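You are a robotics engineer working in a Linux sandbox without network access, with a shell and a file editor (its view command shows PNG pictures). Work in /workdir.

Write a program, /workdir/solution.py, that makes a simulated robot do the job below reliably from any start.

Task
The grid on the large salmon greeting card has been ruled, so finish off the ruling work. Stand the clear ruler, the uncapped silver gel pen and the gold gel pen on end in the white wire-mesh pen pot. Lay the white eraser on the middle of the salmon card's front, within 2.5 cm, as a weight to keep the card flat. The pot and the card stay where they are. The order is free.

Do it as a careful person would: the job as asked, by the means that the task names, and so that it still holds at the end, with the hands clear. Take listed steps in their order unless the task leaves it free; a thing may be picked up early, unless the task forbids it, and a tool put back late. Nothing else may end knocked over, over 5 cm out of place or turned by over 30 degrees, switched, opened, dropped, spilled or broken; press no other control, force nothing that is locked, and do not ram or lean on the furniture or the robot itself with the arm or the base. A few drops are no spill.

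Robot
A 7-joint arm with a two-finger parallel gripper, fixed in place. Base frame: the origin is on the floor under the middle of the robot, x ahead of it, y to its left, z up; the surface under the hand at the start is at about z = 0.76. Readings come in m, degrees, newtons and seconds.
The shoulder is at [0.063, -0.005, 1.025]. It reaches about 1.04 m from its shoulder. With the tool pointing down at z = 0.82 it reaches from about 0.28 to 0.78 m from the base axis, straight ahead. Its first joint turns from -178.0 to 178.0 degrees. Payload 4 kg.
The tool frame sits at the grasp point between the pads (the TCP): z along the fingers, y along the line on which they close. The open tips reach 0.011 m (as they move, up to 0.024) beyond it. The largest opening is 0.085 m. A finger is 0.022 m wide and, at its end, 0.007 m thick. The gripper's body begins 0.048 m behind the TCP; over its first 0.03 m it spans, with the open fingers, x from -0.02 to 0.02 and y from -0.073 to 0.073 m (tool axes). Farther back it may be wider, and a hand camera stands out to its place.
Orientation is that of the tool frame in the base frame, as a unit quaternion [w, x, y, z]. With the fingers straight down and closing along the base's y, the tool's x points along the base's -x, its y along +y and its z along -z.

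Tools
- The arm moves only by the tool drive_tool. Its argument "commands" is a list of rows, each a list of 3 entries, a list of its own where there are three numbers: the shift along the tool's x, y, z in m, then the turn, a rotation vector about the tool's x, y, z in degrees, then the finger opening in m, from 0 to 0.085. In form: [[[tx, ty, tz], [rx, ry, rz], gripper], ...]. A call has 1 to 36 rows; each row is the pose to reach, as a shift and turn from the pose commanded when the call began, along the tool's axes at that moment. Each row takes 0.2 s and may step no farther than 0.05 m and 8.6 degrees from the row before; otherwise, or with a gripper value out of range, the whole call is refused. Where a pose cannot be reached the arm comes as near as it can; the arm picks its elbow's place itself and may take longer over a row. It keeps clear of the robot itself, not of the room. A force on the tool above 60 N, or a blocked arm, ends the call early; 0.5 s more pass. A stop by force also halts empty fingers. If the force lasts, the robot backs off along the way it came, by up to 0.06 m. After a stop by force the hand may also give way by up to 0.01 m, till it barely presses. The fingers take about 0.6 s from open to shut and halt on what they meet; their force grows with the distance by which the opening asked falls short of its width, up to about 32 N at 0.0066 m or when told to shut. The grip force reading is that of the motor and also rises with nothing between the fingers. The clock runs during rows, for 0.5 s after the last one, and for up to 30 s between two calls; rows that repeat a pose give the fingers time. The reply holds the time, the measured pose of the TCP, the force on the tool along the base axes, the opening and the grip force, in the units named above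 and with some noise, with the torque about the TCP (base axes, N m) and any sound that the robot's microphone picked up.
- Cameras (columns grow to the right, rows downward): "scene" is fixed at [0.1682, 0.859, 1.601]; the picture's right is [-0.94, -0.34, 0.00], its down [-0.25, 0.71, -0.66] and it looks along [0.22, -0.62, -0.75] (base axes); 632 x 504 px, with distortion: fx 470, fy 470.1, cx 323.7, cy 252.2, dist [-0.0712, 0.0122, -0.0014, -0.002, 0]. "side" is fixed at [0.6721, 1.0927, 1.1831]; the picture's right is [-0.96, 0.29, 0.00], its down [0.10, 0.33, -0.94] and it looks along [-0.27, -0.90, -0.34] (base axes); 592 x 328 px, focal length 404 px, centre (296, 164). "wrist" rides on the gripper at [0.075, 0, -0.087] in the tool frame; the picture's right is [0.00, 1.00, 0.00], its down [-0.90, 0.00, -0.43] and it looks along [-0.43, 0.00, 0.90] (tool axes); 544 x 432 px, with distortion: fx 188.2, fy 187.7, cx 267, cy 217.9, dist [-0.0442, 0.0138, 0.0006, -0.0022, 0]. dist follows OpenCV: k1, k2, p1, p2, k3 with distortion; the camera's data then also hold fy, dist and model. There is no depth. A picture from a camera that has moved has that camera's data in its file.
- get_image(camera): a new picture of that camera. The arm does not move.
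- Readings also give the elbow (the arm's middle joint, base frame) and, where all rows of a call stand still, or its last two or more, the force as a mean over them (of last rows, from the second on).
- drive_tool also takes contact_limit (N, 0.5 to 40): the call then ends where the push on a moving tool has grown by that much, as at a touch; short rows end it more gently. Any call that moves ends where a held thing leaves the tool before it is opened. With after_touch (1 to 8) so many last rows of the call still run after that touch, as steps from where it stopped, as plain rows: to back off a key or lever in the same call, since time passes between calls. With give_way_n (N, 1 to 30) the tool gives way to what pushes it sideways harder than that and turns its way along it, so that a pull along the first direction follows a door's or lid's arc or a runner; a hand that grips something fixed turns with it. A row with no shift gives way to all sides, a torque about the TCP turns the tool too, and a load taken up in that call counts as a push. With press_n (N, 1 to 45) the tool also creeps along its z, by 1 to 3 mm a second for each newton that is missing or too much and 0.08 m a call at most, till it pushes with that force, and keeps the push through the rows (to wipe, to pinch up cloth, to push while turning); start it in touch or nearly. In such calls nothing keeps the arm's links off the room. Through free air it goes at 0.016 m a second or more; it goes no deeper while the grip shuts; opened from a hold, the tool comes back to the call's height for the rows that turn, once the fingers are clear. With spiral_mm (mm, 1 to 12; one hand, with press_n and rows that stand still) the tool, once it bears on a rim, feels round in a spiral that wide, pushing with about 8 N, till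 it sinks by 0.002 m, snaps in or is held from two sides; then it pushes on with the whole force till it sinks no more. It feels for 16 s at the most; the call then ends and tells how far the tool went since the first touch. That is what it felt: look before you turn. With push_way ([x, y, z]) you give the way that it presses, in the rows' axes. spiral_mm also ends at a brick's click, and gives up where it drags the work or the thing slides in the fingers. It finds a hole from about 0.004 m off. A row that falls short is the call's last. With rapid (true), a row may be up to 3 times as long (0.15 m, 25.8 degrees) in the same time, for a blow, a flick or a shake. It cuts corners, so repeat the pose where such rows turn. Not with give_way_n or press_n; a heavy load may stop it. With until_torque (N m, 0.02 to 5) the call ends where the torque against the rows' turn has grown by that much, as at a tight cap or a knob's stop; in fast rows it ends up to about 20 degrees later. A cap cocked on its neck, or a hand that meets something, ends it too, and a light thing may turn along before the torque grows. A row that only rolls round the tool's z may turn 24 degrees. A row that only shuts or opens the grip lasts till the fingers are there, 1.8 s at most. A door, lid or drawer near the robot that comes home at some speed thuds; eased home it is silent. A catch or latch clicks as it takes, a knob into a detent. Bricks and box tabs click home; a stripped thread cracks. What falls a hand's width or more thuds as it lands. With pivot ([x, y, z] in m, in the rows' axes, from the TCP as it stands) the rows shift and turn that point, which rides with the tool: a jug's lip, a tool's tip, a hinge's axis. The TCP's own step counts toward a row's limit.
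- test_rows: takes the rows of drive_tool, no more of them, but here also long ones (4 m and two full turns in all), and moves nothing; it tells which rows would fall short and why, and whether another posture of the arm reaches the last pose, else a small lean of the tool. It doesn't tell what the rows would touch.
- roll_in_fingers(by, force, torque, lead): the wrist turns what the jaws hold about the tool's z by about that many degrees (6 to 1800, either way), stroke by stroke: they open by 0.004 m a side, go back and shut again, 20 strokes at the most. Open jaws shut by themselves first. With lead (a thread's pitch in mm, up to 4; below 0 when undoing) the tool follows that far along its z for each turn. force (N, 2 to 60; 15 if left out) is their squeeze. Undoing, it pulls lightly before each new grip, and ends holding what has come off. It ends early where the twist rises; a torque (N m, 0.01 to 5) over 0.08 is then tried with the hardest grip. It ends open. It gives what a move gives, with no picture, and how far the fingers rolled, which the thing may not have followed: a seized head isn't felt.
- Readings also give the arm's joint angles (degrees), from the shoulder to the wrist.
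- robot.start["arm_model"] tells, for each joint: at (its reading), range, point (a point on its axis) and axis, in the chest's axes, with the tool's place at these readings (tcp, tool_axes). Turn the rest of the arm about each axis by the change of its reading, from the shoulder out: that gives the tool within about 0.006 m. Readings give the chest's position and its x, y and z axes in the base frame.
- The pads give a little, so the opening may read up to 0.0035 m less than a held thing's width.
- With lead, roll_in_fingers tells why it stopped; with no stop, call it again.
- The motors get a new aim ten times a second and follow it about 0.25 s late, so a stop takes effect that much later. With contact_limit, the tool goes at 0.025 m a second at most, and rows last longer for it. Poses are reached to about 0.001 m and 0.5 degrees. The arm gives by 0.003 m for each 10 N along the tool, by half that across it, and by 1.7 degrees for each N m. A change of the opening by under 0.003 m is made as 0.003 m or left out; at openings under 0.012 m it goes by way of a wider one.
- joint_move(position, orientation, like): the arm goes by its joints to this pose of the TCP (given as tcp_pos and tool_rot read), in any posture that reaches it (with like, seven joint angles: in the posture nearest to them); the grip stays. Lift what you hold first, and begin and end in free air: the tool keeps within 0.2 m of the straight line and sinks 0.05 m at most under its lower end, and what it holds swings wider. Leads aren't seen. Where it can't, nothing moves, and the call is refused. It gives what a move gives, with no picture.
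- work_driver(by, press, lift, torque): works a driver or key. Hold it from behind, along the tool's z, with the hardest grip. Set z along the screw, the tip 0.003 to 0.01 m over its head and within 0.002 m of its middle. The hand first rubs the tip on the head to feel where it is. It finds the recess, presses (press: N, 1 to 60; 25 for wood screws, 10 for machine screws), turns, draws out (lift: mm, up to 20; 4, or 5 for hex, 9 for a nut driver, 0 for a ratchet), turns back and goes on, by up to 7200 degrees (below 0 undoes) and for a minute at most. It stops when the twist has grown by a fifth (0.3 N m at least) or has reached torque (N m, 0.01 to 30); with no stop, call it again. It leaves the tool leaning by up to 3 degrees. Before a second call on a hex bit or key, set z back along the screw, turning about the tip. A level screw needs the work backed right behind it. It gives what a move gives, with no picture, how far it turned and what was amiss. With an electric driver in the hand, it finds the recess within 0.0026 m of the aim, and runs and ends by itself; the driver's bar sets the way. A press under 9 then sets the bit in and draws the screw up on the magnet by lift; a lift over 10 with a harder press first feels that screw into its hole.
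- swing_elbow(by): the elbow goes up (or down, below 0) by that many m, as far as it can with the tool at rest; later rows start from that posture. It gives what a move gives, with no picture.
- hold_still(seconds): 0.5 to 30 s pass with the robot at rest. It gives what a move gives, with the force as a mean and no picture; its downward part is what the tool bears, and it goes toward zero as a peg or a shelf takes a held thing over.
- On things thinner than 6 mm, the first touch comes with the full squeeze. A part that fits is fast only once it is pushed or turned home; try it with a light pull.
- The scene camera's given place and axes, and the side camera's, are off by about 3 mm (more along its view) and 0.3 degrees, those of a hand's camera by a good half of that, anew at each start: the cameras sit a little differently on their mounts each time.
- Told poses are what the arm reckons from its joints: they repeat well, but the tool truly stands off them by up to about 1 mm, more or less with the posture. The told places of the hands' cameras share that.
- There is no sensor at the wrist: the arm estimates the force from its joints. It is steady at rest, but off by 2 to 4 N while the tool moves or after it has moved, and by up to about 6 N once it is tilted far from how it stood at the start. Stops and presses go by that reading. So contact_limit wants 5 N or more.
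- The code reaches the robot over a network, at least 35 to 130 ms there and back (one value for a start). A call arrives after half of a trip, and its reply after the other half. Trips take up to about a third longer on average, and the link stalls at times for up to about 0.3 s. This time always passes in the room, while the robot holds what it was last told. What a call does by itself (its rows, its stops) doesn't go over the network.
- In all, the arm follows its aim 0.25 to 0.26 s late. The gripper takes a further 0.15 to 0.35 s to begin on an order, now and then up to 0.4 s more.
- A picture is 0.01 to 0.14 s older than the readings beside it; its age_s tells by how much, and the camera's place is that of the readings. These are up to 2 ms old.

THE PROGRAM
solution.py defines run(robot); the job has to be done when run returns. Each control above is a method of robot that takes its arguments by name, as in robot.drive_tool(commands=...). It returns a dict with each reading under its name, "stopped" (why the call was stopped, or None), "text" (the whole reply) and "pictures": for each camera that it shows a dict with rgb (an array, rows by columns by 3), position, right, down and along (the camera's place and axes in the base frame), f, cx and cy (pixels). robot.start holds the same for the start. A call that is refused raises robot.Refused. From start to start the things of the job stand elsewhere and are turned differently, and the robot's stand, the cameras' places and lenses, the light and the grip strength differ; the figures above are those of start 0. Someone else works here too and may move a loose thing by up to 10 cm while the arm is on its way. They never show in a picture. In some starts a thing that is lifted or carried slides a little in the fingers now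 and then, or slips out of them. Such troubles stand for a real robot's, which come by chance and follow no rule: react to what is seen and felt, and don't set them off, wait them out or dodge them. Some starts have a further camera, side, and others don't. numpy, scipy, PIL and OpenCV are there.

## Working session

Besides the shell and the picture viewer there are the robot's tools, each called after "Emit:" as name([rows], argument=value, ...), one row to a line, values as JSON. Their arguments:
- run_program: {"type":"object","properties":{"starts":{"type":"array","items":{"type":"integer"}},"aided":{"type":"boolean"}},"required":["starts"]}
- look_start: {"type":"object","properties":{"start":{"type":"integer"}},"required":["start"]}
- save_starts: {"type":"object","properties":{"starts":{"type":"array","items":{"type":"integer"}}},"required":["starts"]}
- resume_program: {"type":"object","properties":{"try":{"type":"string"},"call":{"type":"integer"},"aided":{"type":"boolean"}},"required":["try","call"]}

Start 0 reads:
t: 0.0
tcp_pos: [0.3837, 0.2531, 1.1035]
tool_rot: [0.0, 0.001, 1.0, 0.0]
ft_force: [0.0, 0.0, 0.0]
torque: [0.0, 0.0, 0.0]
gripper_width: 0.0853
grasp_force: 0.0
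joint angles: [29.0, 13.9, -11.8, 80.2, 2.8, 86.2, 139.3]
elbow: [0.1501, 0.0439, 1.434]
chest position: [-0.0001, 0.0001, 1.0249]
chest axes: [[1.0, -0.0002, 0.0], [0.0002, 1.0, 0.0], [0.0, 0.0, 1.0]]
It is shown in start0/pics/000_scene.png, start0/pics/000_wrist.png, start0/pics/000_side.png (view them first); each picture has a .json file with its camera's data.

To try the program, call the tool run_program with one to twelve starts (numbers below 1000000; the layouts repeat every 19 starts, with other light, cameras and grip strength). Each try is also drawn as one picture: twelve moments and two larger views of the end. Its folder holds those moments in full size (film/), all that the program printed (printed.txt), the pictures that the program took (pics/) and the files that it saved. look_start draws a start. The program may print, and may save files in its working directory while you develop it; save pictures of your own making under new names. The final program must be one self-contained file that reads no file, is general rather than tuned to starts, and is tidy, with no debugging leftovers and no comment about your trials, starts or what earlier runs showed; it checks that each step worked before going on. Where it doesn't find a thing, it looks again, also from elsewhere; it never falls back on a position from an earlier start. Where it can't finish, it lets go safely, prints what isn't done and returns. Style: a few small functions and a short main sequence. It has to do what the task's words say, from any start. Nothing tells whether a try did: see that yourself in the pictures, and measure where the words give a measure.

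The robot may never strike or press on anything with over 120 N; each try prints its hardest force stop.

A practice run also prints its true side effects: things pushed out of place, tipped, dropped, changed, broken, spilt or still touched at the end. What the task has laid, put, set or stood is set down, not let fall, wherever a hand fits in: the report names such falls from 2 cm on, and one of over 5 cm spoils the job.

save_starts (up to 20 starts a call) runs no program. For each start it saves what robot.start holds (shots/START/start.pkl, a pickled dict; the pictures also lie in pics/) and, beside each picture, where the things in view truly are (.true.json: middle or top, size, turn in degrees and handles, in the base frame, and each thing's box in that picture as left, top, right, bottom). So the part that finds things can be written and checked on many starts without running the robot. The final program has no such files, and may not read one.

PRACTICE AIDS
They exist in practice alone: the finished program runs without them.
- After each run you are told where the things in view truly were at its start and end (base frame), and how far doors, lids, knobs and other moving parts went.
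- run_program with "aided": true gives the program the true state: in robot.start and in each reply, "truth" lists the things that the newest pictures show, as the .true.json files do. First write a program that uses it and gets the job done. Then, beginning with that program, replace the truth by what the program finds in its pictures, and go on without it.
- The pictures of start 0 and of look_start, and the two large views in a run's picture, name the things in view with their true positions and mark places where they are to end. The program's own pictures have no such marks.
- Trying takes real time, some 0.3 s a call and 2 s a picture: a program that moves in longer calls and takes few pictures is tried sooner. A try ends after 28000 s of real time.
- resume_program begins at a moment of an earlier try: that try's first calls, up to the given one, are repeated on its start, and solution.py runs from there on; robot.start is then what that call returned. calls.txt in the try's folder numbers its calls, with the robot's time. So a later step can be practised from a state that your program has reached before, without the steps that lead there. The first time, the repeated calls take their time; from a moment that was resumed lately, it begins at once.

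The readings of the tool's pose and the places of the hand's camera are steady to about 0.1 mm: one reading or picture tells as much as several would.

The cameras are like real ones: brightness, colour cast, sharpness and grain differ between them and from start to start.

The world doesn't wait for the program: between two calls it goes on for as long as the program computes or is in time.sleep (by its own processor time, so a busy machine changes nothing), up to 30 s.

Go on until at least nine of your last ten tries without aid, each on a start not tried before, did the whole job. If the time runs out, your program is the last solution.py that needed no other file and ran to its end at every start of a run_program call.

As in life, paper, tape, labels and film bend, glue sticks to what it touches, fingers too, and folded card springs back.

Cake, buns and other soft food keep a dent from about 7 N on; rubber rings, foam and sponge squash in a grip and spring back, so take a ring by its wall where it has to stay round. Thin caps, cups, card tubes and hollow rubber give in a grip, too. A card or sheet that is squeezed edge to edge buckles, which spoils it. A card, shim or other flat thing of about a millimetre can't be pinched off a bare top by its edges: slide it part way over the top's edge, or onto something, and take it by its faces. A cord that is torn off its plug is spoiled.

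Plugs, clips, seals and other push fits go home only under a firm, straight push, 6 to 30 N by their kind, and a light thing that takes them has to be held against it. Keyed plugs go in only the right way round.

```bash
cd /workdir; ls -laR . | head -50; for f in start0/pics/*.json; do echo $f; cat $f; echo; done; nproc; python3 -V; pip list 2>/dev/null
```

```text
.:
total 16
drwxr-xr-x  4 agent agent 4096 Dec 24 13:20 .
drwxr-xr-x 22 root  root  4096 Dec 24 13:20 ..
drwxr-xr-x  2 agent agent 4096 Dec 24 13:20 pics
drwxr-xr-x  3 agent agent 4096 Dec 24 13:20 start0

./pics:
total 8
drwxr-xr-x 2 agent agent 4096 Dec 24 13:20 .
drwxr-xr-x 4 agent agent 4096 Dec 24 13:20 ..

./start0:
total 12
drwxr-xr-x 3 agent agent 4096 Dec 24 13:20 .
drwxr-xr-x 4 agent agent 4096 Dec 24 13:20 ..
drwxr-xr-x 2 agent agent 4096 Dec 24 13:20 pics

./start0/pics:
total 1036
drwxr-xr-x 2 agent agent   4096 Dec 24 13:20 .
drwxr-xr-x 3 agent agent   4096 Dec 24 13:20 ..
-rw-r--r-- 1 agent agent    276 Jan  1  1970 000_scene.json
-rw-r--r-- 1 agent agent 415689 Jan  1  1970 000_scene.png
-rw-r--r-- 1 agent agent    196 Jan  1  1970 000_side.json
-rw-r--r-- 1 agent agent 297459 Jan  1  1970 000_side.png
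-rw-r--r-- 1 agent agent    274 Jan  1  1970 000_wrist.json
-rw-r--r-- 1 agent agent 321574 Jan  1  1970 000_wrist.png
start0/pics/000_scene.json
{"position": [0.1682, 0.859, 1.601], "right": [-0.9417, -0.3364, 0.0], "down": [-0.2539, 0.7108, -0.6559], "along": [0.2206, -0.6177, -0.7548], "f": 470.0, "cx": 323.7, "cy": 252.2, "fy": 470.1, "dist": [-0.0712, 0.0122, -0.0014, -0.002, 0], "model": "radial", "age_s": 0.092}
start0/pics/000_side.json
{"position": [0.6721, 1.0927, 1.1831], "right": [-0.9574, 0.2889, 0.0], "down": [0.0986, 0.3267, -0.94], "along": [-0.2716, -0.8999, -0.3412], "f": 404.5, "cx": 296.0, "cy": 164.0, "age_s": 0.082}
start0/pics/000_wrist.json
{"position": [0.3095, 0.253, 1.1906], "right": [0.0018, 1.0, 0.0007], "down": [0.9024, -0.0019, 0.4308], "along": [0.4308, -0.0001, -0.9024], "f": 188.2, "cx": 267.0, "cy": 217.9, "fy": 187.7, "dist": [-0.0442, 0.0138, 0.0006, -0.0022, 0], "model": "radial", "age_s": 0.084}
2
Python 3.13.15
```

View /workdir/start0/pics/000_scene.png

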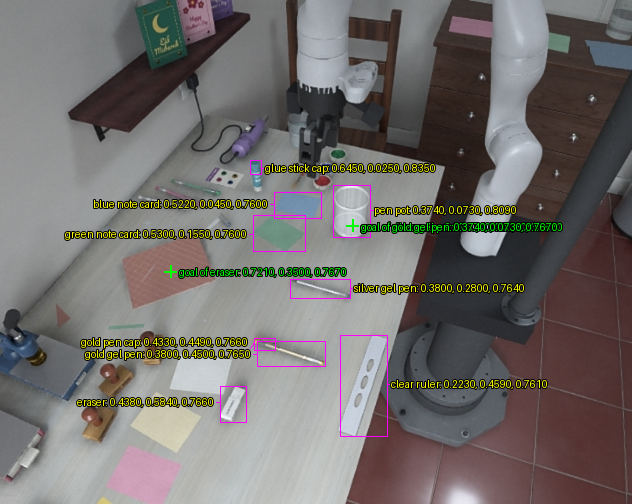

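View /workdir/start0/pics/000_wrist.png

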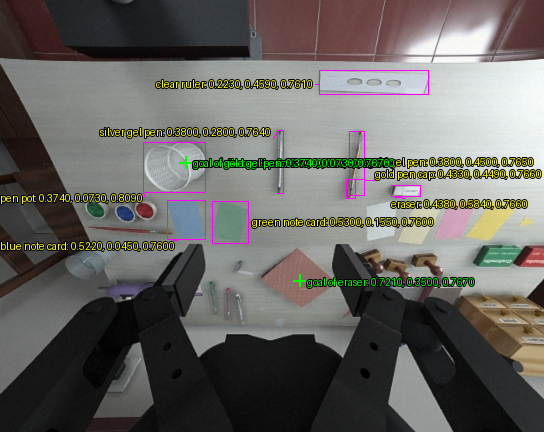

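View /workdir/start0/pics/000_side.png

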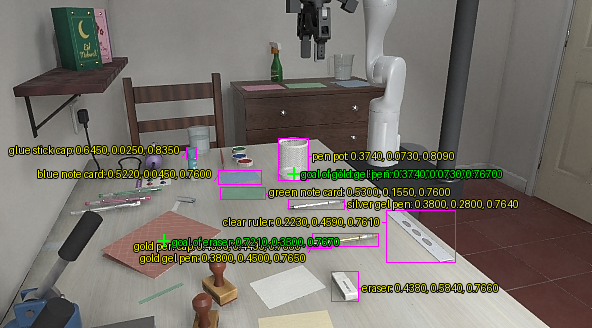

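Emit:
save_starts(starts=[0,1,2,3,4,5,6,7,8,9,10,11,12,13,14,15,16,17,18,19])

```text
shots/0: start.pkl, pics/000_scene.true.json, pics/000_wrist.true.json, pics/000_side.true.json
shots/1: start.pkl, pics/000_scene.true.json, pics/000_wrist.true.json, pics/000_side.true.json
shots/2: start.pkl, pics/000_scene.true.json, pics/000_wrist.true.json, pics/000_side.true.json
shots/3: start.pkl, pics/000_scene.true.json, pics/000_wrist.true.json, pics/000_side.true.json
shots/4: start.pkl, pics/000_scene.true.json, pics/000_wrist.true.json, pics/000_side.true.json
shots/5: start.pkl, pics/000_scene.true.json, pics/000_wrist.true.json, pics/000_side.true.json
shots/6: start.pkl, pics/000_scene.true.json, pics/000_wrist.true.json, pics/000_side.true.json
shots/7: start.pkl, pics/000_scene.true.json, pics/000_wrist.true.json, pics/000_side.true.json
shots/8: start.pkl, pics/000_scene.true.json, pics/000_wrist.true.json, pics/000_side.true.json
shots/9: start.pkl, pics/000_scene.true.json, pics/000_wrist.true.json, pics/000_side.true.json
shots/10: start.pkl, pics/000_scene.true.json, pics/000_wrist.true.json, pics/000_side.true.json
shots/11: start.pkl, pics/000_scene.true.json, pics/000_wrist.true.json, pics/000_side.true.json
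shots/12: start.pkl, pics/000_scene.true.json, pics/000_wrist.true.json, pics/000_side.true.json
shots/13: start.pkl, pics/000_scene.true.json, pics/000_wrist.true.json, pics/000_side.true.json
shots/14: start.pkl, pics/000_scene.true.json, pics/000_wrist.true.json, pics/000_side.true.json
shots/15: start.pkl, pics/000_scene.true.json, pics/000_wrist.true.json, pics/000_side.true.json
shots/16: start.pkl, pics/000_scene.true.json, pics/000_wrist.true.json, pics/000_side.true.json
shots/17: start.pkl, pics/000_scene.true.json, pics/000_wrist.true.json, pics/000_side.true.json
shots/18: start.pkl, pics/000_scene.true.json, pics/000_wrist.true.json, pics/000_side.true.json
shots/19: start.pkl, pics/000_scene.true.json, pics/000_wrist.true.json, pics/000_side.true.json
```

```bash
cd /workdir; ls -R shots/0; cat shots/0/pics/000_scene.true.json; echo; cat shots/0/pics/000_wrist.true.json; python3 -c "
import pickle
d=pickle.load(open('shots/0/start.pkl','rb'))
for k,v in d.items():
    if k=='pictures':
        for c,p in v.items(): print(c,{a:(b if a!='rgb' else b.shape) for a,b in p.items()})
    else: print(k,repr(v))
import cv2, scipy, numpy; print(cv2.__version__, scipy.__version__, numpy.__version__)
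"
```

```text
shots/0:
pics
start.pkl

shots/0/pics:
000_scene.json
000_scene.png
000_scene.true.json
000_side.json
000_side.png
000_side.true.json
000_wrist.json
000_wrist.png
000_wrist.true.json
{"time_s": 0.0, "things": [{"name": "clear ruler", "centre": [0.223, 0.459, 0.761], "size": [0.21, 0.032, 0.002], "yaw": -91.0, "tilt": 0, "foot_top_z": [0.76, 0.762], "box": [340, 335, 387, 436]}, {"name": "pen pot", "centre": [0.374, 0.073, 0.809], "size": [0.08, 0.08, 0.098], "yaw": 32.0, "tilt": 0, "foot_top_z": [0.76, 0.858], "box": [333, 185, 370, 237]}, {"name": "silver gel pen", "centre": [0.38, 0.28, 0.764], "size": [0.01, 0.008, 0.141], "yaw": -90.0, "tilt": 90, "foot_top_z": [0.76, 0.768], "box": [290, 279, 350, 298]}, {"name": "gold gel pen", "centre": [0.38, 0.45, 0.765], "size": [0.01, 0.008, 0.141], "yaw": -90.0, "tilt": 91, "foot_top_z": [0.76, 0.771], "box": [257, 341, 325, 366]}, {"name": "eraser", "centre": [0.438, 0.584, 0.766], "size": [0.062, 0.022, 0.012], "yaw": -90.0, "tilt": 0, "foot_top_z": [0.76, 0.772], "box": [220, 386, 246, 422]}, {"name": "card front", "top": [0.721, 0.35, 0.767], "size": [0.11, 0.11], "yaw": -90.0}, {"name": "green note card", "centre": [0.53, 0.155, 0.76], "size": [0.074, 0.105, 0.0], "yaw": -107.0, "tilt": 0, "foot_top_z": [0.76, 0.76], "box": [253, 215, 305, 251]}, {"name": "gold pen cap", "centre": [0.433, 0.449, 0.766], "size": [0.014, 0.012, 0.046], "yaw": -90.0, "tilt": 91, "foot_top_z": [0.76, 0.773], "box": [254, 338, 275, 350]}, {"name": "blue note card", "centre": [0.522, 0.045, 0.76], "size": [0.074, 0.105, 0.0], "yaw": -85.0, "tilt": 0, "foot_top_z": [0.76, 0.76], "box": [274, 192, 321, 218]}, {"name": "glue stick cap", "centre": [0.645, 0.025, 0.835], "size": [0.024, 0.024, 0.026], "yaw": -90.0, "tilt": 0, "foot_top_z":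 [0.822, 0.848], "box": [250, 160, 261, 174]}]}
{"time_s": 0.0, "things": [{"name": "clear ruler", "centre": [0.223, 0.459, 0.761], "size": [0.21, 0.032, 0.002], "yaw": -91.0, "tilt": 0, "foot_top_z": [0.76, 0.762], "box": [319, 70, 428, 94]}, {"name": "pen pot", "centre": [0.374, 0.073, 0.809], "size": [0.08, 0.08, 0.098], "yaw": 32.0, "tilt": 0, "foot_top_z": [0.76, 0.858], "box": [143, 142, 205, 192]}, {"name": "silver gel pen", "centre": [0.38, 0.28, 0.764], "size": [0.01, 0.008, 0.141], "yaw": -90.0, "tilt": 90, "foot_top_z": [0.76, 0.768], "box": [277, 130, 283, 193]}, {"name": "gold gel pen", "centre": [0.38, 0.45, 0.765], "size": [0.01, 0.008, 0.141], "yaw": -90.0, "tilt": 91, "foot_top_z": [0.76, 0.771], "box": [349, 131, 364, 195]}, {"name": "eraser", "centre": [0.438, 0.584, 0.766], "size": [0.062, 0.022, 0.012], "yaw": -90.0, "tilt": 0, "foot_top_z": [0.76, 0.772], "box": [391, 185, 420, 196]}, {"name": "card front", "top": [0.721, 0.35, 0.767], "size": [0.11, 0.11], "yaw": -90.0}, {"name": "green note card", "centre": [0.53, 0.155, 0.76], "size": [0.074, 0.105, 0.0], "yaw": -107.0, "tilt": 0, "foot_top_z": [0.76, 0.76], "box": [212, 201, 248, 243]}, {"name": "gold pen cap", "centre": [0.433, 0.449, 0.766], "size": [0.014, 0.012, 0.046], "yaw": -90.0, "tilt": 91, "foot_top_z": [0.76, 0.773], "box": [346, 179, 355, 198]}, {"name": "blue note card", "centre": [0.522, 0.045, 0.76], "size": [0.074, 0.105, 0.0], "yaw": -85.0, "tilt": 0, "foot_top_z": [0.76, 0.76], "box": [167, 200, 205, 239]}, {"name": "glue stick cap", "centre": [0.645, 0.025, 0.835], "size": [0.024, 0.024, 0.026], "yaw": -90.0, "tilt": 0, "foot_top_z": [0.822, 0.848]}]}stopped None
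text 't: 0.0\ntcp_pos: [0.3837, 0.2531, 1.1035]\ntool_rot: [0.0, 0.001, 1.0, 0.0]\nft_force: [0.0, 0.0, 0.0]\ntorque: [0.0, 0.0, 0.0]\ngripper_width: 0.0853\ngrasp_force: 0.0\njoint angles: [29.0, 13.9, -11.8, 80.2, 2.8, 86.2, 139.3]\nelbow: [0.1501, 0.0439, 1.434]\nchest position: [-0.0001, 0.0001, 1.0249]\nchest axes: [[1.0, -0.0002, 0.0], [0.0002, 1.0, 0.0], [0.0, 0.0, 1.0]]'
t 0.0
tcp_pos [0.3837, 0.2531, 1.1035]
tool_rot [0.0, 0.001, 1.0, 0.0]
ft_force [0.0, 0.0, 0.0]
torque [0.0, 0.0, 0.0]
gripper_width 0.0853
grasp_force 0.0
joint angles [29.0, 13.9, -11.8, 80.2, 2.8, 86.2, 139.3]
elbow [0.1501, 0.0439, 1.434]
chest position [-0.0001, 0.0001, 1.0249]
chest axes [[1.0, -0.0002, 0.0], [0.0002, 1.0, 0.0], [0.0, 0.0, 1.0]]
scene {'position': array([0.1682, 0.859 , 1.601 ]), 'right': array([-0.9417, -0.3364,  0.    ]), 'down': array([-0.2539,  0.7108, -0.6559]), 'along': array([ 0.2206, -0.6177, -0.7548]), 'f': 470.0, 'cx': 323.7, 'cy': 252.2, 'fy': 470.1, 'dist': array([-0.0712,  0.0122, -0.0014, -0.002 ,  0.    ]), 'model': 'radial', 'age_s': 0.092, 'rgb': (504, 632, 3)}
wrist {'position': array([0.3095, 0.253 , 1.1906]), 'right': array([1.8e-03, 1.0e+00, 7.0e-04]), 'down': array([ 0.9024, -0.0019,  0.4308]), 'along': array([ 4.308e-01, -1.000e-04, -9.024e-01]), 'f': 188.2, 'cx': 267.0, 'cy': 217.9, 'fy': 187.7, 'dist': array([-0.0442,  0.0138,  0.0006, -0.0022,  0.    ]), 'model': 'radial', 'age_s': 0.084, 'rgb': (432, 544, 3)}
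side {'position': array([0.6721, 1.0927, 1.1831]), 'right': array([-0.9574,  0.2889,  0.    ]), 'down': array([ 0.0986,  0.3267, -0.94  ]), 'along': array([-0.2716, -0.8999, -0.3412]), 'f': 404.5, 'cx': 296.0, 'cy': 164.0, 'age_s': 0.082, 'rgb': (328, 592, 3)}
arm_model {'at': [29.01, 13.9, -11.79, 80.16, 2.8, 86.19, 139.31], 'range': [[-175.0, 175.0], [-126.0, 126.0], [-175.0, 175.0], [2.0, 145.0], [-175.0, 175.0], [-117.0, 117.0], [-175.0, 175.0]], 'point': [[0.06, 0.0, -0.1284], [0.0626, -0.0047, 0.0], [0.1099, 0.0142, 0.2042], [0.15, 0.0436, 0.4087], [0.3036, 0.1839, 0.3953], [0.3837, 0.2529, 0.3884], [0.3837, 0.2531, 0.2209]], 'axis': [[0.0, 0.0, 1.0], [-0.4849, 0.8746, 0.0], [-0.2101, -0.1165, -0.9707], [-0.6482, 0.7599, 0.0491], [-0.7571, -0.65, 0.0658], [-0.6514, 0.7587, 0.0003], [-0.0004, -0.0007, 1.0]], 'slides': [False, False, False, False, False, False, False], 'tcp': [0.3837, 0.2532, 0.0789], 'tool_axes': [[-1.0, 0.0008, -0.0004], [0.0008, 1.0, 0.0007], [0.0004, 0.0007, -1.0]]}
4.12.0 1.16.1 2.3.5
```

```bash
cd /workdir; cat > summ.py <<'E'
import json,pickle,sys,glob
for s in range(20):
    d=pickle.load(open(f'shots/{s}/start.pkl','rb'))
    th={}
    for f in glob.glob(f'shots/{s}/pics/*.true.json'):
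        for t in json.load(open(f))['things']: th[t['name']]=t
    print(s,d['tcp_pos'],d['tool_rot'],d['joint angles'],d['chest position'],{c:(p['rgb'].shape[:2],p['f'],p['position'].round(2).tolist()) for c,p in d['pictures'].items()})
    for n in sorted(th):
        t=th[n]; print('    ',n,t.get('centre',t.get('top')),t['size'],t['yaw'],t.get('tilt'),t.get('foot_top_z'))
E
python3 summ.py
```

```text
0 [0.3837, 0.2531, 1.1035] [0.0, 0.001, 1.0, 0.0] [29.0, 13.9, -11.8, 80.2, 2.8, 86.2, 139.3] [-0.0001, 0.0001, 1.0249] {'scene': ((504, 632), 470.0, [0.17, 0.86, 1.6]), 'wrist': ((432, 544), 188.2, [0.31, 0.25, 1.19]), 'side': ((328, 592), 404.5, [0.67, 1.09, 1.18])}
     blue note card [0.522, 0.045, 0.76] [0.074, 0.105, 0.0] -85.0 0 [0.76, 0.76]
     card front [0.721, 0.35, 0.767] [0.11, 0.11] -90.0 None None
     clear ruler [0.223, 0.459, 0.761] [0.21, 0.032, 0.002] -91.0 0 [0.76, 0.762]
     eraser [0.438, 0.584, 0.766] [0.062, 0.022, 0.012] -90.0 0 [0.76, 0.772]
     glue stick cap [0.645, 0.025, 0.835] [0.024, 0.024, 0.026] -90.0 0 [0.822, 0.848]
     gold gel pen [0.38, 0.45, 0.765] [0.01, 0.008, 0.141] -90.0 91 [0.76, 0.771]
     gold pen cap [0.433, 0.449, 0.766] [0.014, 0.012, 0.046] -90.0 91 [0.76, 0.773]
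     green note card [0.53, 0.155, 0.76] [0.074, 0.105, 0.0] -107.0 0 [0.76, 0.76]
     pen pot [0.374, 0.073, 0.809] [0.08, 0.08, 0.098] 32.0 0 [0.76, 0.858]
     silver gel pen [0.38, 0.28, 0.764] [0.01, 0.008, 0.141] -90.0 90 [0.76, 0.768]
1 [0.4288, 0.0902, 1.102] [0.001, 0.001, 1.0, 0.001] [-38.0, 25.0, -78.6, 84.7, 24.5, 89.9, 140.5] [-0.0002, -0.0, 1.0248] {'scene': ((504, 632), 434.3, [0.38, 0.78, 1.7]), 'wrist': ((432, 544), 188.2, [0.35, 0.09, 1.19]), 'side': ((328, 592), 380.2, [0.66, 1.08, 1.23])}
     art brush [0.55, -0.11, 0.765] [0.225, 0.009, 0.01] 86.0 0 [0.76, 0.77]
     blue note card [0.522, 0.045, 0.76] [0.074, 0.105, 0.0] -85.0 0 [0.76, 0.76]
     blue paint pan [0.498, -0.103, 0.766] [0.047, 0.047, 0.011] -90.0 0 [0.76, 0.771]
     card front [0.721, 0.35, 0.767] [0.11, 0.11] -90.0 None None
     clear ruler [0.256, 0.353, 0.761] [0.21, 0.032, 0.002] -99.0 0 [0.76, 0.762]
     eraser [0.444, 0.583, 0.766] [0.062, 0.022, 0.012] -90.0 0 [0.76, 0.772]
     glue stick [0.645, 0.025, 0.801] [0.022, 0.022, 0.083] -90.0 0 [0.76, 0.843]
     glue stick cap [0.645, 0.025, 0.835] [0.024, 0.024, 0.026] -90.0 0 [0.822, 0.848]
     gold gel pen [0.38, 0.45, 0.765] [0.01, 0.008, 0.141] -90.0 91 [0.76, 0.771]
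     green note card [0.53, 0.155, 0.76] [0.074, 0.105, 0.0] -107.0 0 [0.76, 0.76]
     green paint pan [0.487, -0.175, 0.766] [0.047, 0.047, 0.011] -90.0 0 [0.76, 0.771]
     grey pen cap [0.671, 0.166, 0.765] [0.014, 0.012, 0.046] 60.0 90 [0.757, 0.773]
     pen pot [0.402, 0.03, 0.809] [0.08, 0.08, 0.098] 172.0 0 [0.76, 0.858]
     red paint pan [0.49, -0.05, 0.766] [0.047, 0.047, 0.011] -90.0 0 [0.76, 0.771]
     silver gel pen [0.38, 0.28, 0.764] [0.01, 0.008, 0.141] -90.0 90 [0.76, 0.768]
     white card offcut [0.695, 0.185, 0.76] [0.011, 0.05, 0.0] -15.0 0 [0.76, 0.76]
2 [0.1813, 0.3302, 1.1254] [0.0, 0.0, 1.0, 0.001] [68.8, 5.1, -0.9, 86.5, 0.1, 88.3, 110.3] [-0.0, -0.0001, 1.0248] {'scene': ((504, 632), 533.3, [0.76, -0.25, 1.69]), 'wrist': ((432, 544), 188.2, [0.1, 0.33, 1.21]), 'side': ((328, 592), 450.6, [-0.15, 1.28, 1.34])}
     card front [0.721, 0.3, 0.767] [0.11, 0.11] -90.0 None None
     clear ruler [0.43, 0.326, 0.761] [0.21, 0.032, 0.002] -6.0 0 [0.76, 0.762]
     eraser [0.376, 0.539, 0.766] [0.062, 0.022, 0.012] -90.0 0 [0.76, 0.772]
     gold gel pen [0.38, 0.4, 0.765] [0.01, 0.008, 0.141] -90.0 91 [0.76, 0.771]
     gold pen cap [0.433, 0.399, 0.766] [0.014, 0.012, 0.046] -90.0 91 [0.76, 0.773]
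     pen pot [0.397, 0.044, 0.809] [0.08, 0.08, 0.098] -50.0 0 [0.76, 0.858]
     silver gel pen [0.38, 0.23, 0.764] [0.01, 0.008, 0.141] -90.0 90 [0.76, 0.768]
3 [0.4119, 0.2043, 1.1025] [0.0, 0.0, 1.0, 0.0] [0.5, 16.9, -41.0, 80.4, 11.0, 86.7, 139.1] [0.0001, -0.0001, 1.0245] {'scene': ((504, 632), 525.9, [0.48, -0.32, 1.68]), 'wrist': ((432, 544), 188.2, [0.34, 0.2, 1.19]), 'side': ((328, 592), 399.8, [-0.4, 0.42, 1.31])}
     blue note card [0.522, -0.055, 0.76] [0.074, 0.105, 0.0] -85.0 0 [0.76, 0.76]
     card front [0.721, 0.25, 0.767] [0.11, 0.11] -90.0 None None
     clear ruler [0.244, 0.449, 0.761] [0.21, 0.032, 0.002] 108.0 0 [0.76, 0.762]
     eraser [0.422, 0.46, 0.766] [0.062, 0.022, 0.012] -90.0 0 [0.76, 0.772]
     glue stick cap [0.645, -0.075, 0.835] [0.024, 0.024, 0.026] -90.0 0 [0.822, 0.848]
     gold gel pen [0.38, 0.35, 0.765] [0.01, 0.008, 0.141] -90.0 91 [0.76, 0.771]
     gold pen cap [0.433, 0.349, 0.766] [0.014, 0.012, 0.046] -90.0 91 [0.76, 0.773]
     green note card [0.53, 0.055, 0.76] [0.074, 0.105, 0.0] -107.0 0 [0.76, 0.76]
     grey pen cap [0.671, 0.066, 0.765] [0.014, 0.012, 0.046] 60.0 90 [0.757, 0.773]
     pen pot [0.362, 0.039, 0.809] [0.08, 0.08, 0.098] -110.0 0 [0.76, 0.858]
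     silver gel pen [0.38, 0.18, 0.764] [0.01, 0.008, 0.141] -90.0 90 [0.76, 0.768]
     white note card [0.525, 0.45, 0.76] [0.074, 0.105, 0.0] -76.0 0 [0.76, 0.76]
4 [0.0862, 0.366, 1.1758] [0.0, 0.001, 1.0, 0.0] [87.4, 7.5, 2.1, 74.5, -0.3, 98.0, 94.6] [0.0001, -0.0002, 1.0247] {'scene': ((504, 632), 489.3, [0.74, -0.4, 1.51]), 'wrist': ((432, 544), 188.2, [0.01, 0.37, 1.26]), 'side': ((328, 592), 386.2, [0.85, 1.01, 1.27])}
     card front [0.771, 0.35, 0.767] [0.11, 0.11] -90.0 None None
     clear ruler [0.326, 0.339, 0.761] [0.21, 0.032, 0.002] 2.0 0 [0.76, 0.762]
     eraser [0.453, 0.576, 0.766] [0.062, 0.022, 0.012] -90.0 0 [0.76, 0.772]
     gold gel pen [0.43, 0.45, 0.765] [0.01, 0.008, 0.141] -90.0 91 [0.76, 0.771]
     pen pot [0.42, 0.068, 0.809] [0.08, 0.08, 0.098] 143.0 0 [0.76, 0.858]
     silver gel pen [0.43, 0.28, 0.764] [0.01, 0.008, 0.141] -90.0 90 [0.76, 0.768]
5 [0.1953, 0.4167, 1.0768] [0.0, 0.0, 1.0, 0.0] [72.7, 17.4, 1.2, 79.9, -0.3, 82.7, 108.5] [-0.0001, 0.0001, 1.0249] {'scene': ((504, 632), 483.3, [0.69, -0.36, 1.68]), 'wrist': ((432, 544), 188.2, [0.12, 0.42, 1.16]), 'side': ((328, 592), 373.8, [0.55, 1.1, 1.31])}
     card front [0.721, 0.35, 0.767] [0.11, 0.11] -90.0 None None
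     clear ruler [0.271, 0.339, 0.761] [0.21, 0.032, 0.002] 90.0 0 [0.76, 0.762]
     eraser [0.375, 0.552, 0.766] [0.062, 0.022, 0.012] -90.0 0 [0.76, 0.772]
     gold gel pen [0.38, 0.45, 0.765] [0.01, 0.008, 0.141] -90.0 91 [0.76, 0.771]
     gold pen cap [0.433, 0.449, 0.766] [0.014, 0.012, 0.046] -90.0 91 [0.76, 0.773]
     pen pot [0.316, 0.022, 0.809] [0.08, 0.08, 0.098] -167.0 0 [0.76, 0.858]
     silver gel pen [0.38, 0.28, 0.764] [0.01, 0.008, 0.141] -90.0 90 [0.76, 0.768]
6 [0.3694, 0.2737, 1.1628] [0.0, 0.002, 1.0, 0.0] [40.1, 14.0, -1.7, 68.9, 0.4, 97.2, 138.1] [-0.0001, 0.0, 1.0249] {'scene': ((504, 632), 634.2, [-0.49, 0.48, 1.81]), 'wrist': ((432, 544), 188.2, [0.29, 0.27, 1.25]), 'side': ((328, 592), 412.1, [-0.42, 0.46, 1.19])}
     card front [0.771, 0.3, 0.767] [0.11, 0.11] -90.0 None None
     clear ruler [0.322, 0.48, 0.761] [0.21, 0.032, 0.002] -13.0 0 [0.76, 0.762]
     eraser [0.49, 0.528, 0.766] [0.062, 0.022, 0.012] -90.0 0 [0.76, 0.772]
     gold gel pen [0.43, 0.4, 0.765] [0.01, 0.008, 0.141] -90.0 91 [0.76, 0.771]
     gold pen cap [0.483, 0.399, 0.766] [0.014, 0.012, 0.046] -90.0 91 [0.76, 0.773]
     pen pot [0.344, 0.051, 0.809] [0.08, 0.08, 0.098] -33.0 0 [0.76, 0.858]
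     silver gel pen [0.43, 0.23, 0.764] [0.01, 0.008, 0.141] -90.0 90 [0.76, 0.768]
7 [0.2626, 0.2688, 1.1717] [0.001, -0.001, 1.0, 0.0] [57.7, 3.1, 5.2, 80.3, -0.2, 96.6, 127.7] [0.0001, -0.0001, 1.0248] {'scene': ((504, 632), 488.1, [0.18, 0.91, 1.59]), 'wrist': ((432, 544), 188.2, [0.19, 0.27, 1.26]), 'side': ((328, 592), 450.6, [-0.5, 1.09, 1.25])}
     card front [0.721, 0.35, 0.767] [0.11, 0.11] -90.0 None None
     clear ruler [0.313, 0.345, 0.761] [0.21, 0.032, 0.002] 1.0 0 [0.76, 0.762]
     eraser [0.43, 0.58, 0.766] [0.062, 0.022, 0.012] -90.0 0 [0.76, 0.772]
     gold gel pen [0.38, 0.45, 0.765] [0.01, 0.008, 0.141] -90.0 91 [0.76, 0.771]
     pen pot [0.353, 0.009, 0.809] [0.08, 0.08, 0.098] -77.0 0 [0.76, 0.858]
     silver gel pen [0.38, 0.28, 0.764] [0.01, 0.008, 0.141] -90.0 90 [0.76, 0.768]
8 [0.1004, 0.3626, 1.1622] [0.0, 0.0, 1.0, 0.001] [84.3, 7.0, 1.0, 77.6, -0.2, 95.3, 96.7] [0.0003, 0.0001, 1.0248] {'scene': ((504, 632), 543.7, [0.39, 1.07, 1.52]), 'wrist': ((432, 544), 188.2, [0.03, 0.36, 1.25]), 'side': ((328, 592), 442.0, [0.88, -0.42, 1.31])}
     card front [0.771, 0.351, 0.767] [0.11, 0.11] -90.0 None None
     clear ruler [0.423, 0.365, 0.761] [0.21, 0.032, 0.002] 26.0 0 [0.76, 0.762]
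     eraser [0.456, 0.579, 0.766] [0.062, 0.022, 0.012] -90.0 0 [0.76, 0.772]
     gold gel pen [0.43, 0.45, 0.765] [0.01, 0.008, 0.141] -90.0 91 [0.76, 0.771]
     pen pot [0.322, 0.202, 0.809] [0.08, 0.08, 0.098] -145.0 0 [0.76, 0.858]
     silver gel pen [0.43, 0.28, 0.764] [0.01, 0.008, 0.141] -90.0 90 [0.76, 0.768]
9 [0.439, 0.2322, 1.1321] [0.0, 0.0, 1.0, 0.001] [19.1, 19.2, -18.9, 68.5, 6.1, 93.2, 143.4] [0.0, 0.0002, 1.0248] {'scene': ((504, 632), 634.2, [-0.15, 0.57, 1.59]), 'wrist': ((432, 544), 188.2, [0.36, 0.23, 1.22]), 'side': ((328, 592), 429.6, [0.3, 1.1, 1.3])}
     card front [0.771, 0.3, 0.767] [0.11, 0.11] -90.0 None None
     clear ruler [0.283, 0.142, 0.761] [0.21, 0.032, 0.002] -99.0 0 [0.76, 0.762]
     eraser [0.452, 0.504, 0.766] [0.062, 0.022, 0.012] -90.0 0 [0.76, 0.772]
     gold gel pen [0.43, 0.4, 0.765] [0.01, 0.008, 0.141] -90.0 91 [0.76, 0.771]
     gold pen cap [0.483, 0.399, 0.766] [0.014, 0.012, 0.046] -90.0 91 [0.76, 0.773]
     green note card [0.58, 0.105, 0.76] [0.074, 0.105, 0.0] -107.0 0 [0.76, 0.76]
     pen pot [0.444, 0.323, 0.809] [0.08, 0.08, 0.098] -177.0 0 [0.76, 0.858]
     silver gel pen [0.43, 0.23, 0.764] [0.01, 0.008, 0.141] -90.0 90 [0.76, 0.768]
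10 [0.3547, 0.2931, 1.0949] [0.001, 0.0, 1.0, 0.001] [44.0, 14.1, -0.9, 81.2, 0.2, 84.7, 135.1] [-0.0001, -0.0001, 1.0248] {'scene': ((504, 632), 507.3, [0.66, -0.38, 1.63]), 'wrist': ((432, 544), 188.2, [0.28, 0.29, 1.18]), 'side': ((328, 592), 450.6, [-0.23, 0.88, 1.15])}
     card front [0.721, 0.301, 0.767] [0.11, 0.11] -90.0 None None
     clear ruler [0.373, 0.34, 0.761] [0.21, 0.032, 0.002] -4.0 0 [0.76, 0.762]
     eraser [0.436, 0.532, 0.766] [0.062, 0.022, 0.012] -90.0 0 [0.76, 0.772]
     gold gel pen [0.38, 0.4, 0.765] [0.01, 0.008, 0.141] -90.0 91 [0.76, 0.771]
     gold pen cap [0.433, 0.399, 0.766] [0.014, 0.012, 0.046] -90.0 91 [0.76, 0.773]
     green note card [0.53, 0.105, 0.76] [0.074, 0.105, 0.0] -107.0 0 [0.76, 0.76]
     pen pot [0.312, 0.088, 0.809] [0.08, 0.08, 0.098] -152.0 0 [0.76, 0.858]
     silver gel pen [0.38, 0.23, 0.764] [0.01, 0.008, 0.141] -90.0 90 [0.76, 0.768]
     white note card [0.525, 0.5, 0.76] [0.074, 0.105, 0.0] -76.0 0 [0.76, 0.76]
11 [0.4684, 0.0855, 1.0697] [-0.001, 0.0, 1.0, 0.0] [-31.9, 29.7, -71.6, 83.3, 28.1, 86.9, 141.2] [0.0, 0.0, 1.0247] {'scene': ((504, 632), 546.6, [-0.13, 0.63, 1.46]), 'wrist': ((432, 544), 188.2, [0.39, 0.09, 1.16]), 'side': ((328, 592), 381.0, [0.57, 1.0, 1.29])}
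     art brush [0.55, -0.21, 0.765] [0.225, 0.009, 0.01] 86.0 0 [0.76, 0.77]
     blue note card [0.522, -0.055, 0.76] [0.074, 0.105, 0.0] -85.0 0 [0.76, 0.76]
     blue paint pan [0.498, -0.203, 0.766] [0.047, 0.047, 0.011] -90.0 0 [0.76, 0.771]
     card front [0.721, 0.25, 0.767] [0.11, 0.11] -90.0 None None
     clear ruler [0.313, 0.247, 0.761] [0.21, 0.032, 0.002] -170.0 0 [0.76, 0.762]
     eraser [0.375, 0.459, 0.766] [0.062, 0.022, 0.012] -90.0 0 [0.76, 0.772]
     glue stick [0.645, -0.075, 0.801] [0.022, 0.022, 0.083] -90.0 0 [0.76, 0.843]
     glue stick cap [0.645, -0.075, 0.835] [0.024, 0.024, 0.026] -90.0 0 [0.822, 0.848]
     gold gel pen [0.38, 0.35, 0.765] [0.01, 0.008, 0.141] -90.0 91 [0.76, 0.771]
     gold pen cap [0.433, 0.349, 0.766] [0.014, 0.012, 0.046] -90.0 91 [0.76, 0.773]
     green note card [0.53, 0.055, 0.76] [0.074, 0.105, 0.0] -107.0 0 [0.76, 0.76]
     grey pen cap [0.671, 0.066, 0.765] [0.014, 0.012, 0.046] 60.0 90 [0.757, 0.773]
     pen pot [0.404, 0.076, 0.809] [0.08, 0.08, 0.098] -141.0 0 [0.76, 0.858]
     red paint pan [0.49, -0.15, 0.766] [0.047, 0.047, 0.011] -90.0 0 [0.76, 0.771]
     silver gel pen [0.38, 0.18, 0.764] [0.01, 0.008, 0.141] -90.0 90 [0.76, 0.768]
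     white card offcut [0.695, 0.085, 0.76] [0.011, 0.05, 0.0] -15.0 0 [0.76, 0.76]
12 [0.3032, 0.2227, 1.1725] [0.0, 0.0, 1.0, 0.0] [39.1, 2.5, -3.3, 80.8, 0.1, 96.7, 137.5] [-0.0001, 0.0002, 1.0248] {'scene': ((504, 632), 566.5, [-0.09, 0.87, 1.53]), 'wrist': ((432, 544), 188.2, [0.23, 0.22, 1.26]), 'side': ((328, 592), 450.6, [0.75, -0.55, 1.12])}
     card front [0.721, 0.35, 0.767] [0.11, 0.11] -90.0 None None
     clear ruler [0.308, 0.357, 0.761] [0.21, 0.032, 0.002] -3.0 0 [0.76, 0.762]
     eraser [0.403, 0.552, 0.766] [0.062, 0.022, 0.012] -90.0 0 [0.76, 0.772]
     gold gel pen [0.38, 0.45, 0.765] [0.01, 0.008, 0.141] -90.0 91 [0.76, 0.771]
     pen pot [0.232, 0.209, 0.809] [0.08, 0.08, 0.098] 16.0 0 [0.76, 0.858]
     silver gel pen [0.38, 0.28, 0.764] [0.01, 0.008, 0.141] -90.0 90 [0.76, 0.768]
13 [0.1266, 0.354, 1.1362] [0.0, 0.0, 1.0, 0.0] [78.4, 6.3, -0.9, 83.2, 0.1, 90.5, 100.8] [-0.0002, 0.0002, 1.025] {'scene': ((504, 632), 449.6, [0.32, 0.72, 1.74]), 'wrist': ((432, 544), 188.2, [0.05, 0.35, 1.22]), 'side': ((328, 592), 401.9, [-0.1, 0.91, 1.21])}
     card front [0.771, 0.35, 0.767] [0.11, 0.11] -90.0 None None
     clear ruler [0.291, 0.297, 0.761] [0.21, 0.032, 0.002] 70.0 0 [0.76, 0.762]
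     eraser [0.466, 0.571, 0.766] [0.062, 0.022, 0.012] -90.0 0 [0.76, 0.772]
     gold gel pen [0.43, 0.45, 0.765] [0.01, 0.008, 0.141] -90.0 91 [0.76, 0.771]
     pen pot [0.452, -0.06, 0.809] [0.08, 0.08, 0.098] -178.0 0 [0.76, 0.858]
     silver gel pen [0.43, 0.28, 0.764] [0.01, 0.008, 0.141] -90.0 90 [0.76, 0.768]
14 [0.4016, 0.2276, 1.1103] [0.0, 0.002, 1.0, 0.001] [23.7, 13.9, -13.0, 79.1, 3.0, 87.3, 143.3] [0.0001, -0.0001, 1.0247] {'scene': ((504, 632), 634.2, [-0.42, 0.7, 1.74]), 'wrist': ((432, 544), 188.2, [0.33, 0.23, 1.2]), 'side': ((328, 592), 450.6, [-0.32, 1.16, 1.29])}
     blue note card [0.522, -0.005, 0.76] [0.074, 0.105, 0.0] -85.0 0 [0.76, 0.76]
     card front [0.721, 0.3, 0.767] [0.11, 0.11] -90.0 None None
     clear ruler [0.365, 0.299, 0.761] [0.21, 0.032, 0.002] 5.0 0 [0.76, 0.762]
     eraser [0.404, 0.538, 0.766] [0.062, 0.022, 0.012] -90.0 0 [0.76, 0.772]
     glue stick cap [0.645, -0.025, 0.835] [0.024, 0.024, 0.026] -90.0 0 [0.822, 0.848]
     gold gel pen [0.38, 0.4, 0.765] [0.01, 0.008, 0.141] -90.0 91 [0.76, 0.771]
     gold pen cap [0.433, 0.399, 0.766] [0.014, 0.012, 0.046] -90.0 91 [0.76, 0.773]
     green note card [0.53, 0.105, 0.76] [0.074, 0.105, 0.0] -107.0 0 [0.76, 0.76]
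     pen pot [0.403, 0.045, 0.809] [0.08, 0.08, 0.098] 8.0 0 [0.76, 0.858]
     silver gel pen [0.38, 0.23, 0.764] [0.01, 0.008, 0.141] -90.0 90 [0.76, 0.768]
15 [0.3767, 0.0051, 1.141] [0.0, 0.001, 1.0, 0.0] [110.0, -30.7, 68.3, 90.3, 28.8, 100.6, 140.9] [-0.0001, 0.0001, 1.0248] {'scene': ((504, 632), 522.7, [0.8, 0.81, 1.45]), 'wrist': ((432, 544), 188.2, [0.3, 0.01, 1.23]), 'side': ((328, 592), 450.6, [0.3, 1.34, 1.4])}
     blue note card [0.522, -0.055, 0.76] [0.074, 0.105, 0.0] -85.0 0 [0.76, 0.76]
     blue paint pan [0.498, -0.203, 0.766] [0.047, 0.047, 0.011] -90.0 0 [0.76, 0.771]
     card front [0.721, 0.25, 0.767] [0.11, 0.11] -90.0 None None
     clear ruler [0.226, 0.244, 0.761] [0.21, 0.032, 0.002] -75.0 0 [0.76, 0.762]
     eraser [0.374, 0.481, 0.766] [0.062, 0.022, 0.012] -90.0 0 [0.76, 0.772]
     glue stick [0.645, -0.075, 0.801] [0.022, 0.022, 0.083] -90.0 0 [0.76, 0.843]
     glue stick cap [0.645, -0.075, 0.835] [0.024, 0.024, 0.026] -90.0 0 [0.822, 0.848]
     gold gel pen [0.38, 0.35, 0.765] [0.01, 0.008, 0.141] -90.0 91 [0.76, 0.771]
     green note card [0.53, 0.055, 0.76] [0.074, 0.105, 0.0] -107.0 0 [0.76, 0.76]
     pen pot [0.404, -0.009, 0.809] [0.08, 0.08, 0.098] 60.0 0 [0.76, 0.858]
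     red paint pan [0.49, -0.15, 0.766] [0.047, 0.047, 0.011] -90.0 0 [0.76, 0.771]
     silver gel pen [0.38, 0.18, 0.764] [0.01, 0.008, 0.141] -90.0 90 [0.76, 0.768]
16 [0.0741, 0.3686, 1.1263] [0.0, 0.0, 1.0, 0.0] [87.2, 7.5, -0.5, 83.7, 0.0, 88.9, 92.4] [0.0, 0.0001, 1.0248] {'scene': ((504, 632), 535.5, [0.34, -0.53, 1.51]), 'wrist': ((432, 544), 188.2, [-0.0, 0.37, 1.21]), 'side': ((328, 592), 417.8, [-0.4, 0.61, 1.11])}
     card front [0.721, 0.251, 0.767] [0.11, 0.11] -90.0 None None
     clear ruler [0.223, 0.303, 0.761] [0.21, 0.032, 0.002] -85.0 0 [0.76, 0.762]
     eraser [0.425, 0.455, 0.766] [0.062, 0.022, 0.012] -90.0 0 [0.76, 0.772]
     gold gel pen [0.38, 0.35, 0.765] [0.01, 0.008, 0.141] -90.0 91 [0.76, 0.771]
     pen pot [0.29, 0.05, 0.809] [0.08, 0.08, 0.098] -143.0 0 [0.76, 0.858]
     silver gel pen [0.38, 0.18, 0.764] [0.01, 0.008, 0.141] -90.0 90 [0.76, 0.768]
17 [0.0699, 0.3697, 1.0802] [0.0, 0.0, 1.0, 0.0] [87.2, 8.2, -1.2, 91.3, 0.2, 80.5, 91.5] [-0.0002, -0.0001, 1.0247] {'scene': ((504, 632), 540.0, [0.67, 0.86, 1.6]), 'wrist': ((432, 544), 188.2, [-0.01, 0.37, 1.17]), 'side': ((328, 592), 450.6, [0.14, 1.41, 1.36])}
     card front [0.771, 0.25, 0.767] [0.11, 0.11] -90.0 None None
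     clear ruler [0.279, 0.378, 0.761] [0.21, 0.032, 0.002] -96.0 0 [0.76, 0.762]
     eraser [0.496, 0.478, 0.766] [0.062, 0.022, 0.012] -90.0 0 [0.76, 0.772]
     gold gel pen [0.43, 0.35, 0.765] [0.01, 0.008, 0.141] -90.0 91 [0.76, 0.771]
     pen pot [0.467, 0.264, 0.809] [0.08, 0.08, 0.098] -173.0 0 [0.76, 0.858]
     silver gel pen [0.43, 0.18, 0.764] [0.01, 0.008, 0.141] -90.0 90 [0.76, 0.768]
18 [0.3453, 0.15, 1.152] [0.0, 0.0, 1.0, 0.001] [15.7, 1.5, -12.1, 85.6, 0.3, 92.9, 152.2] [0.0001, 0.0, 1.0249] {'scene': ((504, 632), 494.7, [0.72, 0.8, 1.65]), 'wrist': ((432, 544), 188.2, [0.27, 0.15, 1.24]), 'side': ((328, 592), 442.3, [0.09, 1.12, 1.11])}
     blue note card [0.522, 0.045, 0.76] [0.074, 0.105, 0.0] -85.0 0 [0.76, 0.76]
     card front [0.721, 0.35, 0.767] [0.11, 0.11] -90.0 None None
     clear ruler [0.259, 0.432, 0.761] [0.21, 0.032, 0.002] -97.0 0 [0.76, 0.762]
     eraser [0.386, 0.589, 0.766] [0.062, 0.022, 0.012] -90.0 0 [0.76, 0.772]
     gold gel pen [0.38, 0.45, 0.765] [0.01, 0.008, 0.141] -90.0 91 [0.76, 0.771]
     green note card [0.53, 0.155, 0.76] [0.074, 0.105, 0.0] -107.0 0 [0.76, 0.76]
     pen pot [0.345, 0.176, 0.809] [0.08, 0.08, 0.098] 174.0 0 [0.76, 0.858]
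     silver gel pen [0.38, 0.28, 0.764] [0.01, 0.008, 0.141] -90.0 90 [0.76, 0.768]
19 [0.1785, 0.3312, 1.17] [0.0, 0.001, 1.0, 0.0] [75.1, 5.2, 5.7, 78.3, -0.5, 96.5, 110.4] [0.0001, -0.0002, 1.0249] {'scene': ((504, 632), 497.5, [0.62, -0.32, 1.62]), 'wrist': ((432, 544), 188.2, [0.1, 0.33, 1.26]), 'side': ((328, 592), 450.6, [0.69, 1.43, 1.31])}
     card front [0.721, 0.35, 0.767] [0.11, 0.11] -90.0 None None
     clear ruler [0.223, 0.459, 0.761] [0.21, 0.032, 0.002] -91.0 0 [0.76, 0.762]
     eraser [0.438, 0.584, 0.766] [0.062, 0.022, 0.012] -90.0 0 [0.76, 0.772]
     gold gel pen [0.38, 0.45, 0.765] [0.01, 0.008, 0.141] -90.0 91 [0.76, 0.771]
     pen pot [0.374, 0.073, 0.809] [0.08, 0.08, 0.098] 32.0 0 [0.76, 0.858]
     silver gel pen [0.38, 0.28, 0.764] [0.01, 0.008, 0.141] -90.0 90 [0.76, 0.768]
```

```bash
cd /workdir; mkdir -p v; cat > mont.py <<'E'
import pickle,cv2,numpy as np,sys
def mont(ims,cols,w,h):
    ims=[cv2.resize(i,(w,h),interpolation=cv2.INTER_AREA) for i in ims]
    while len(ims)%cols: ims.append(np.zeros_like(ims[0]))
    return np.vstack([np.hstack(ims[i:i+cols]) for i in range(0,len(ims),cols)])
if __name__=='__main__':
  for cam in ['scene','wrist']:
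    for k in range(0,20,6):
        ims=[]
        for s in range(k,min(20,k+6)):
            im=pickle.load(open(f'shots/{s}/start.pkl','rb'))['pictures'][cam]['rgb'][:,:,::-1].copy()
            cv2.putText(im,str(s),(5,25),0,0.8,(0,255,255),2); ims.append(im)
        cv2.imwrite(f'v/m_{cam}_{k}.png',mont(ims,3,632,504))
E
python3 mont.py
```

```text
(no output)
```

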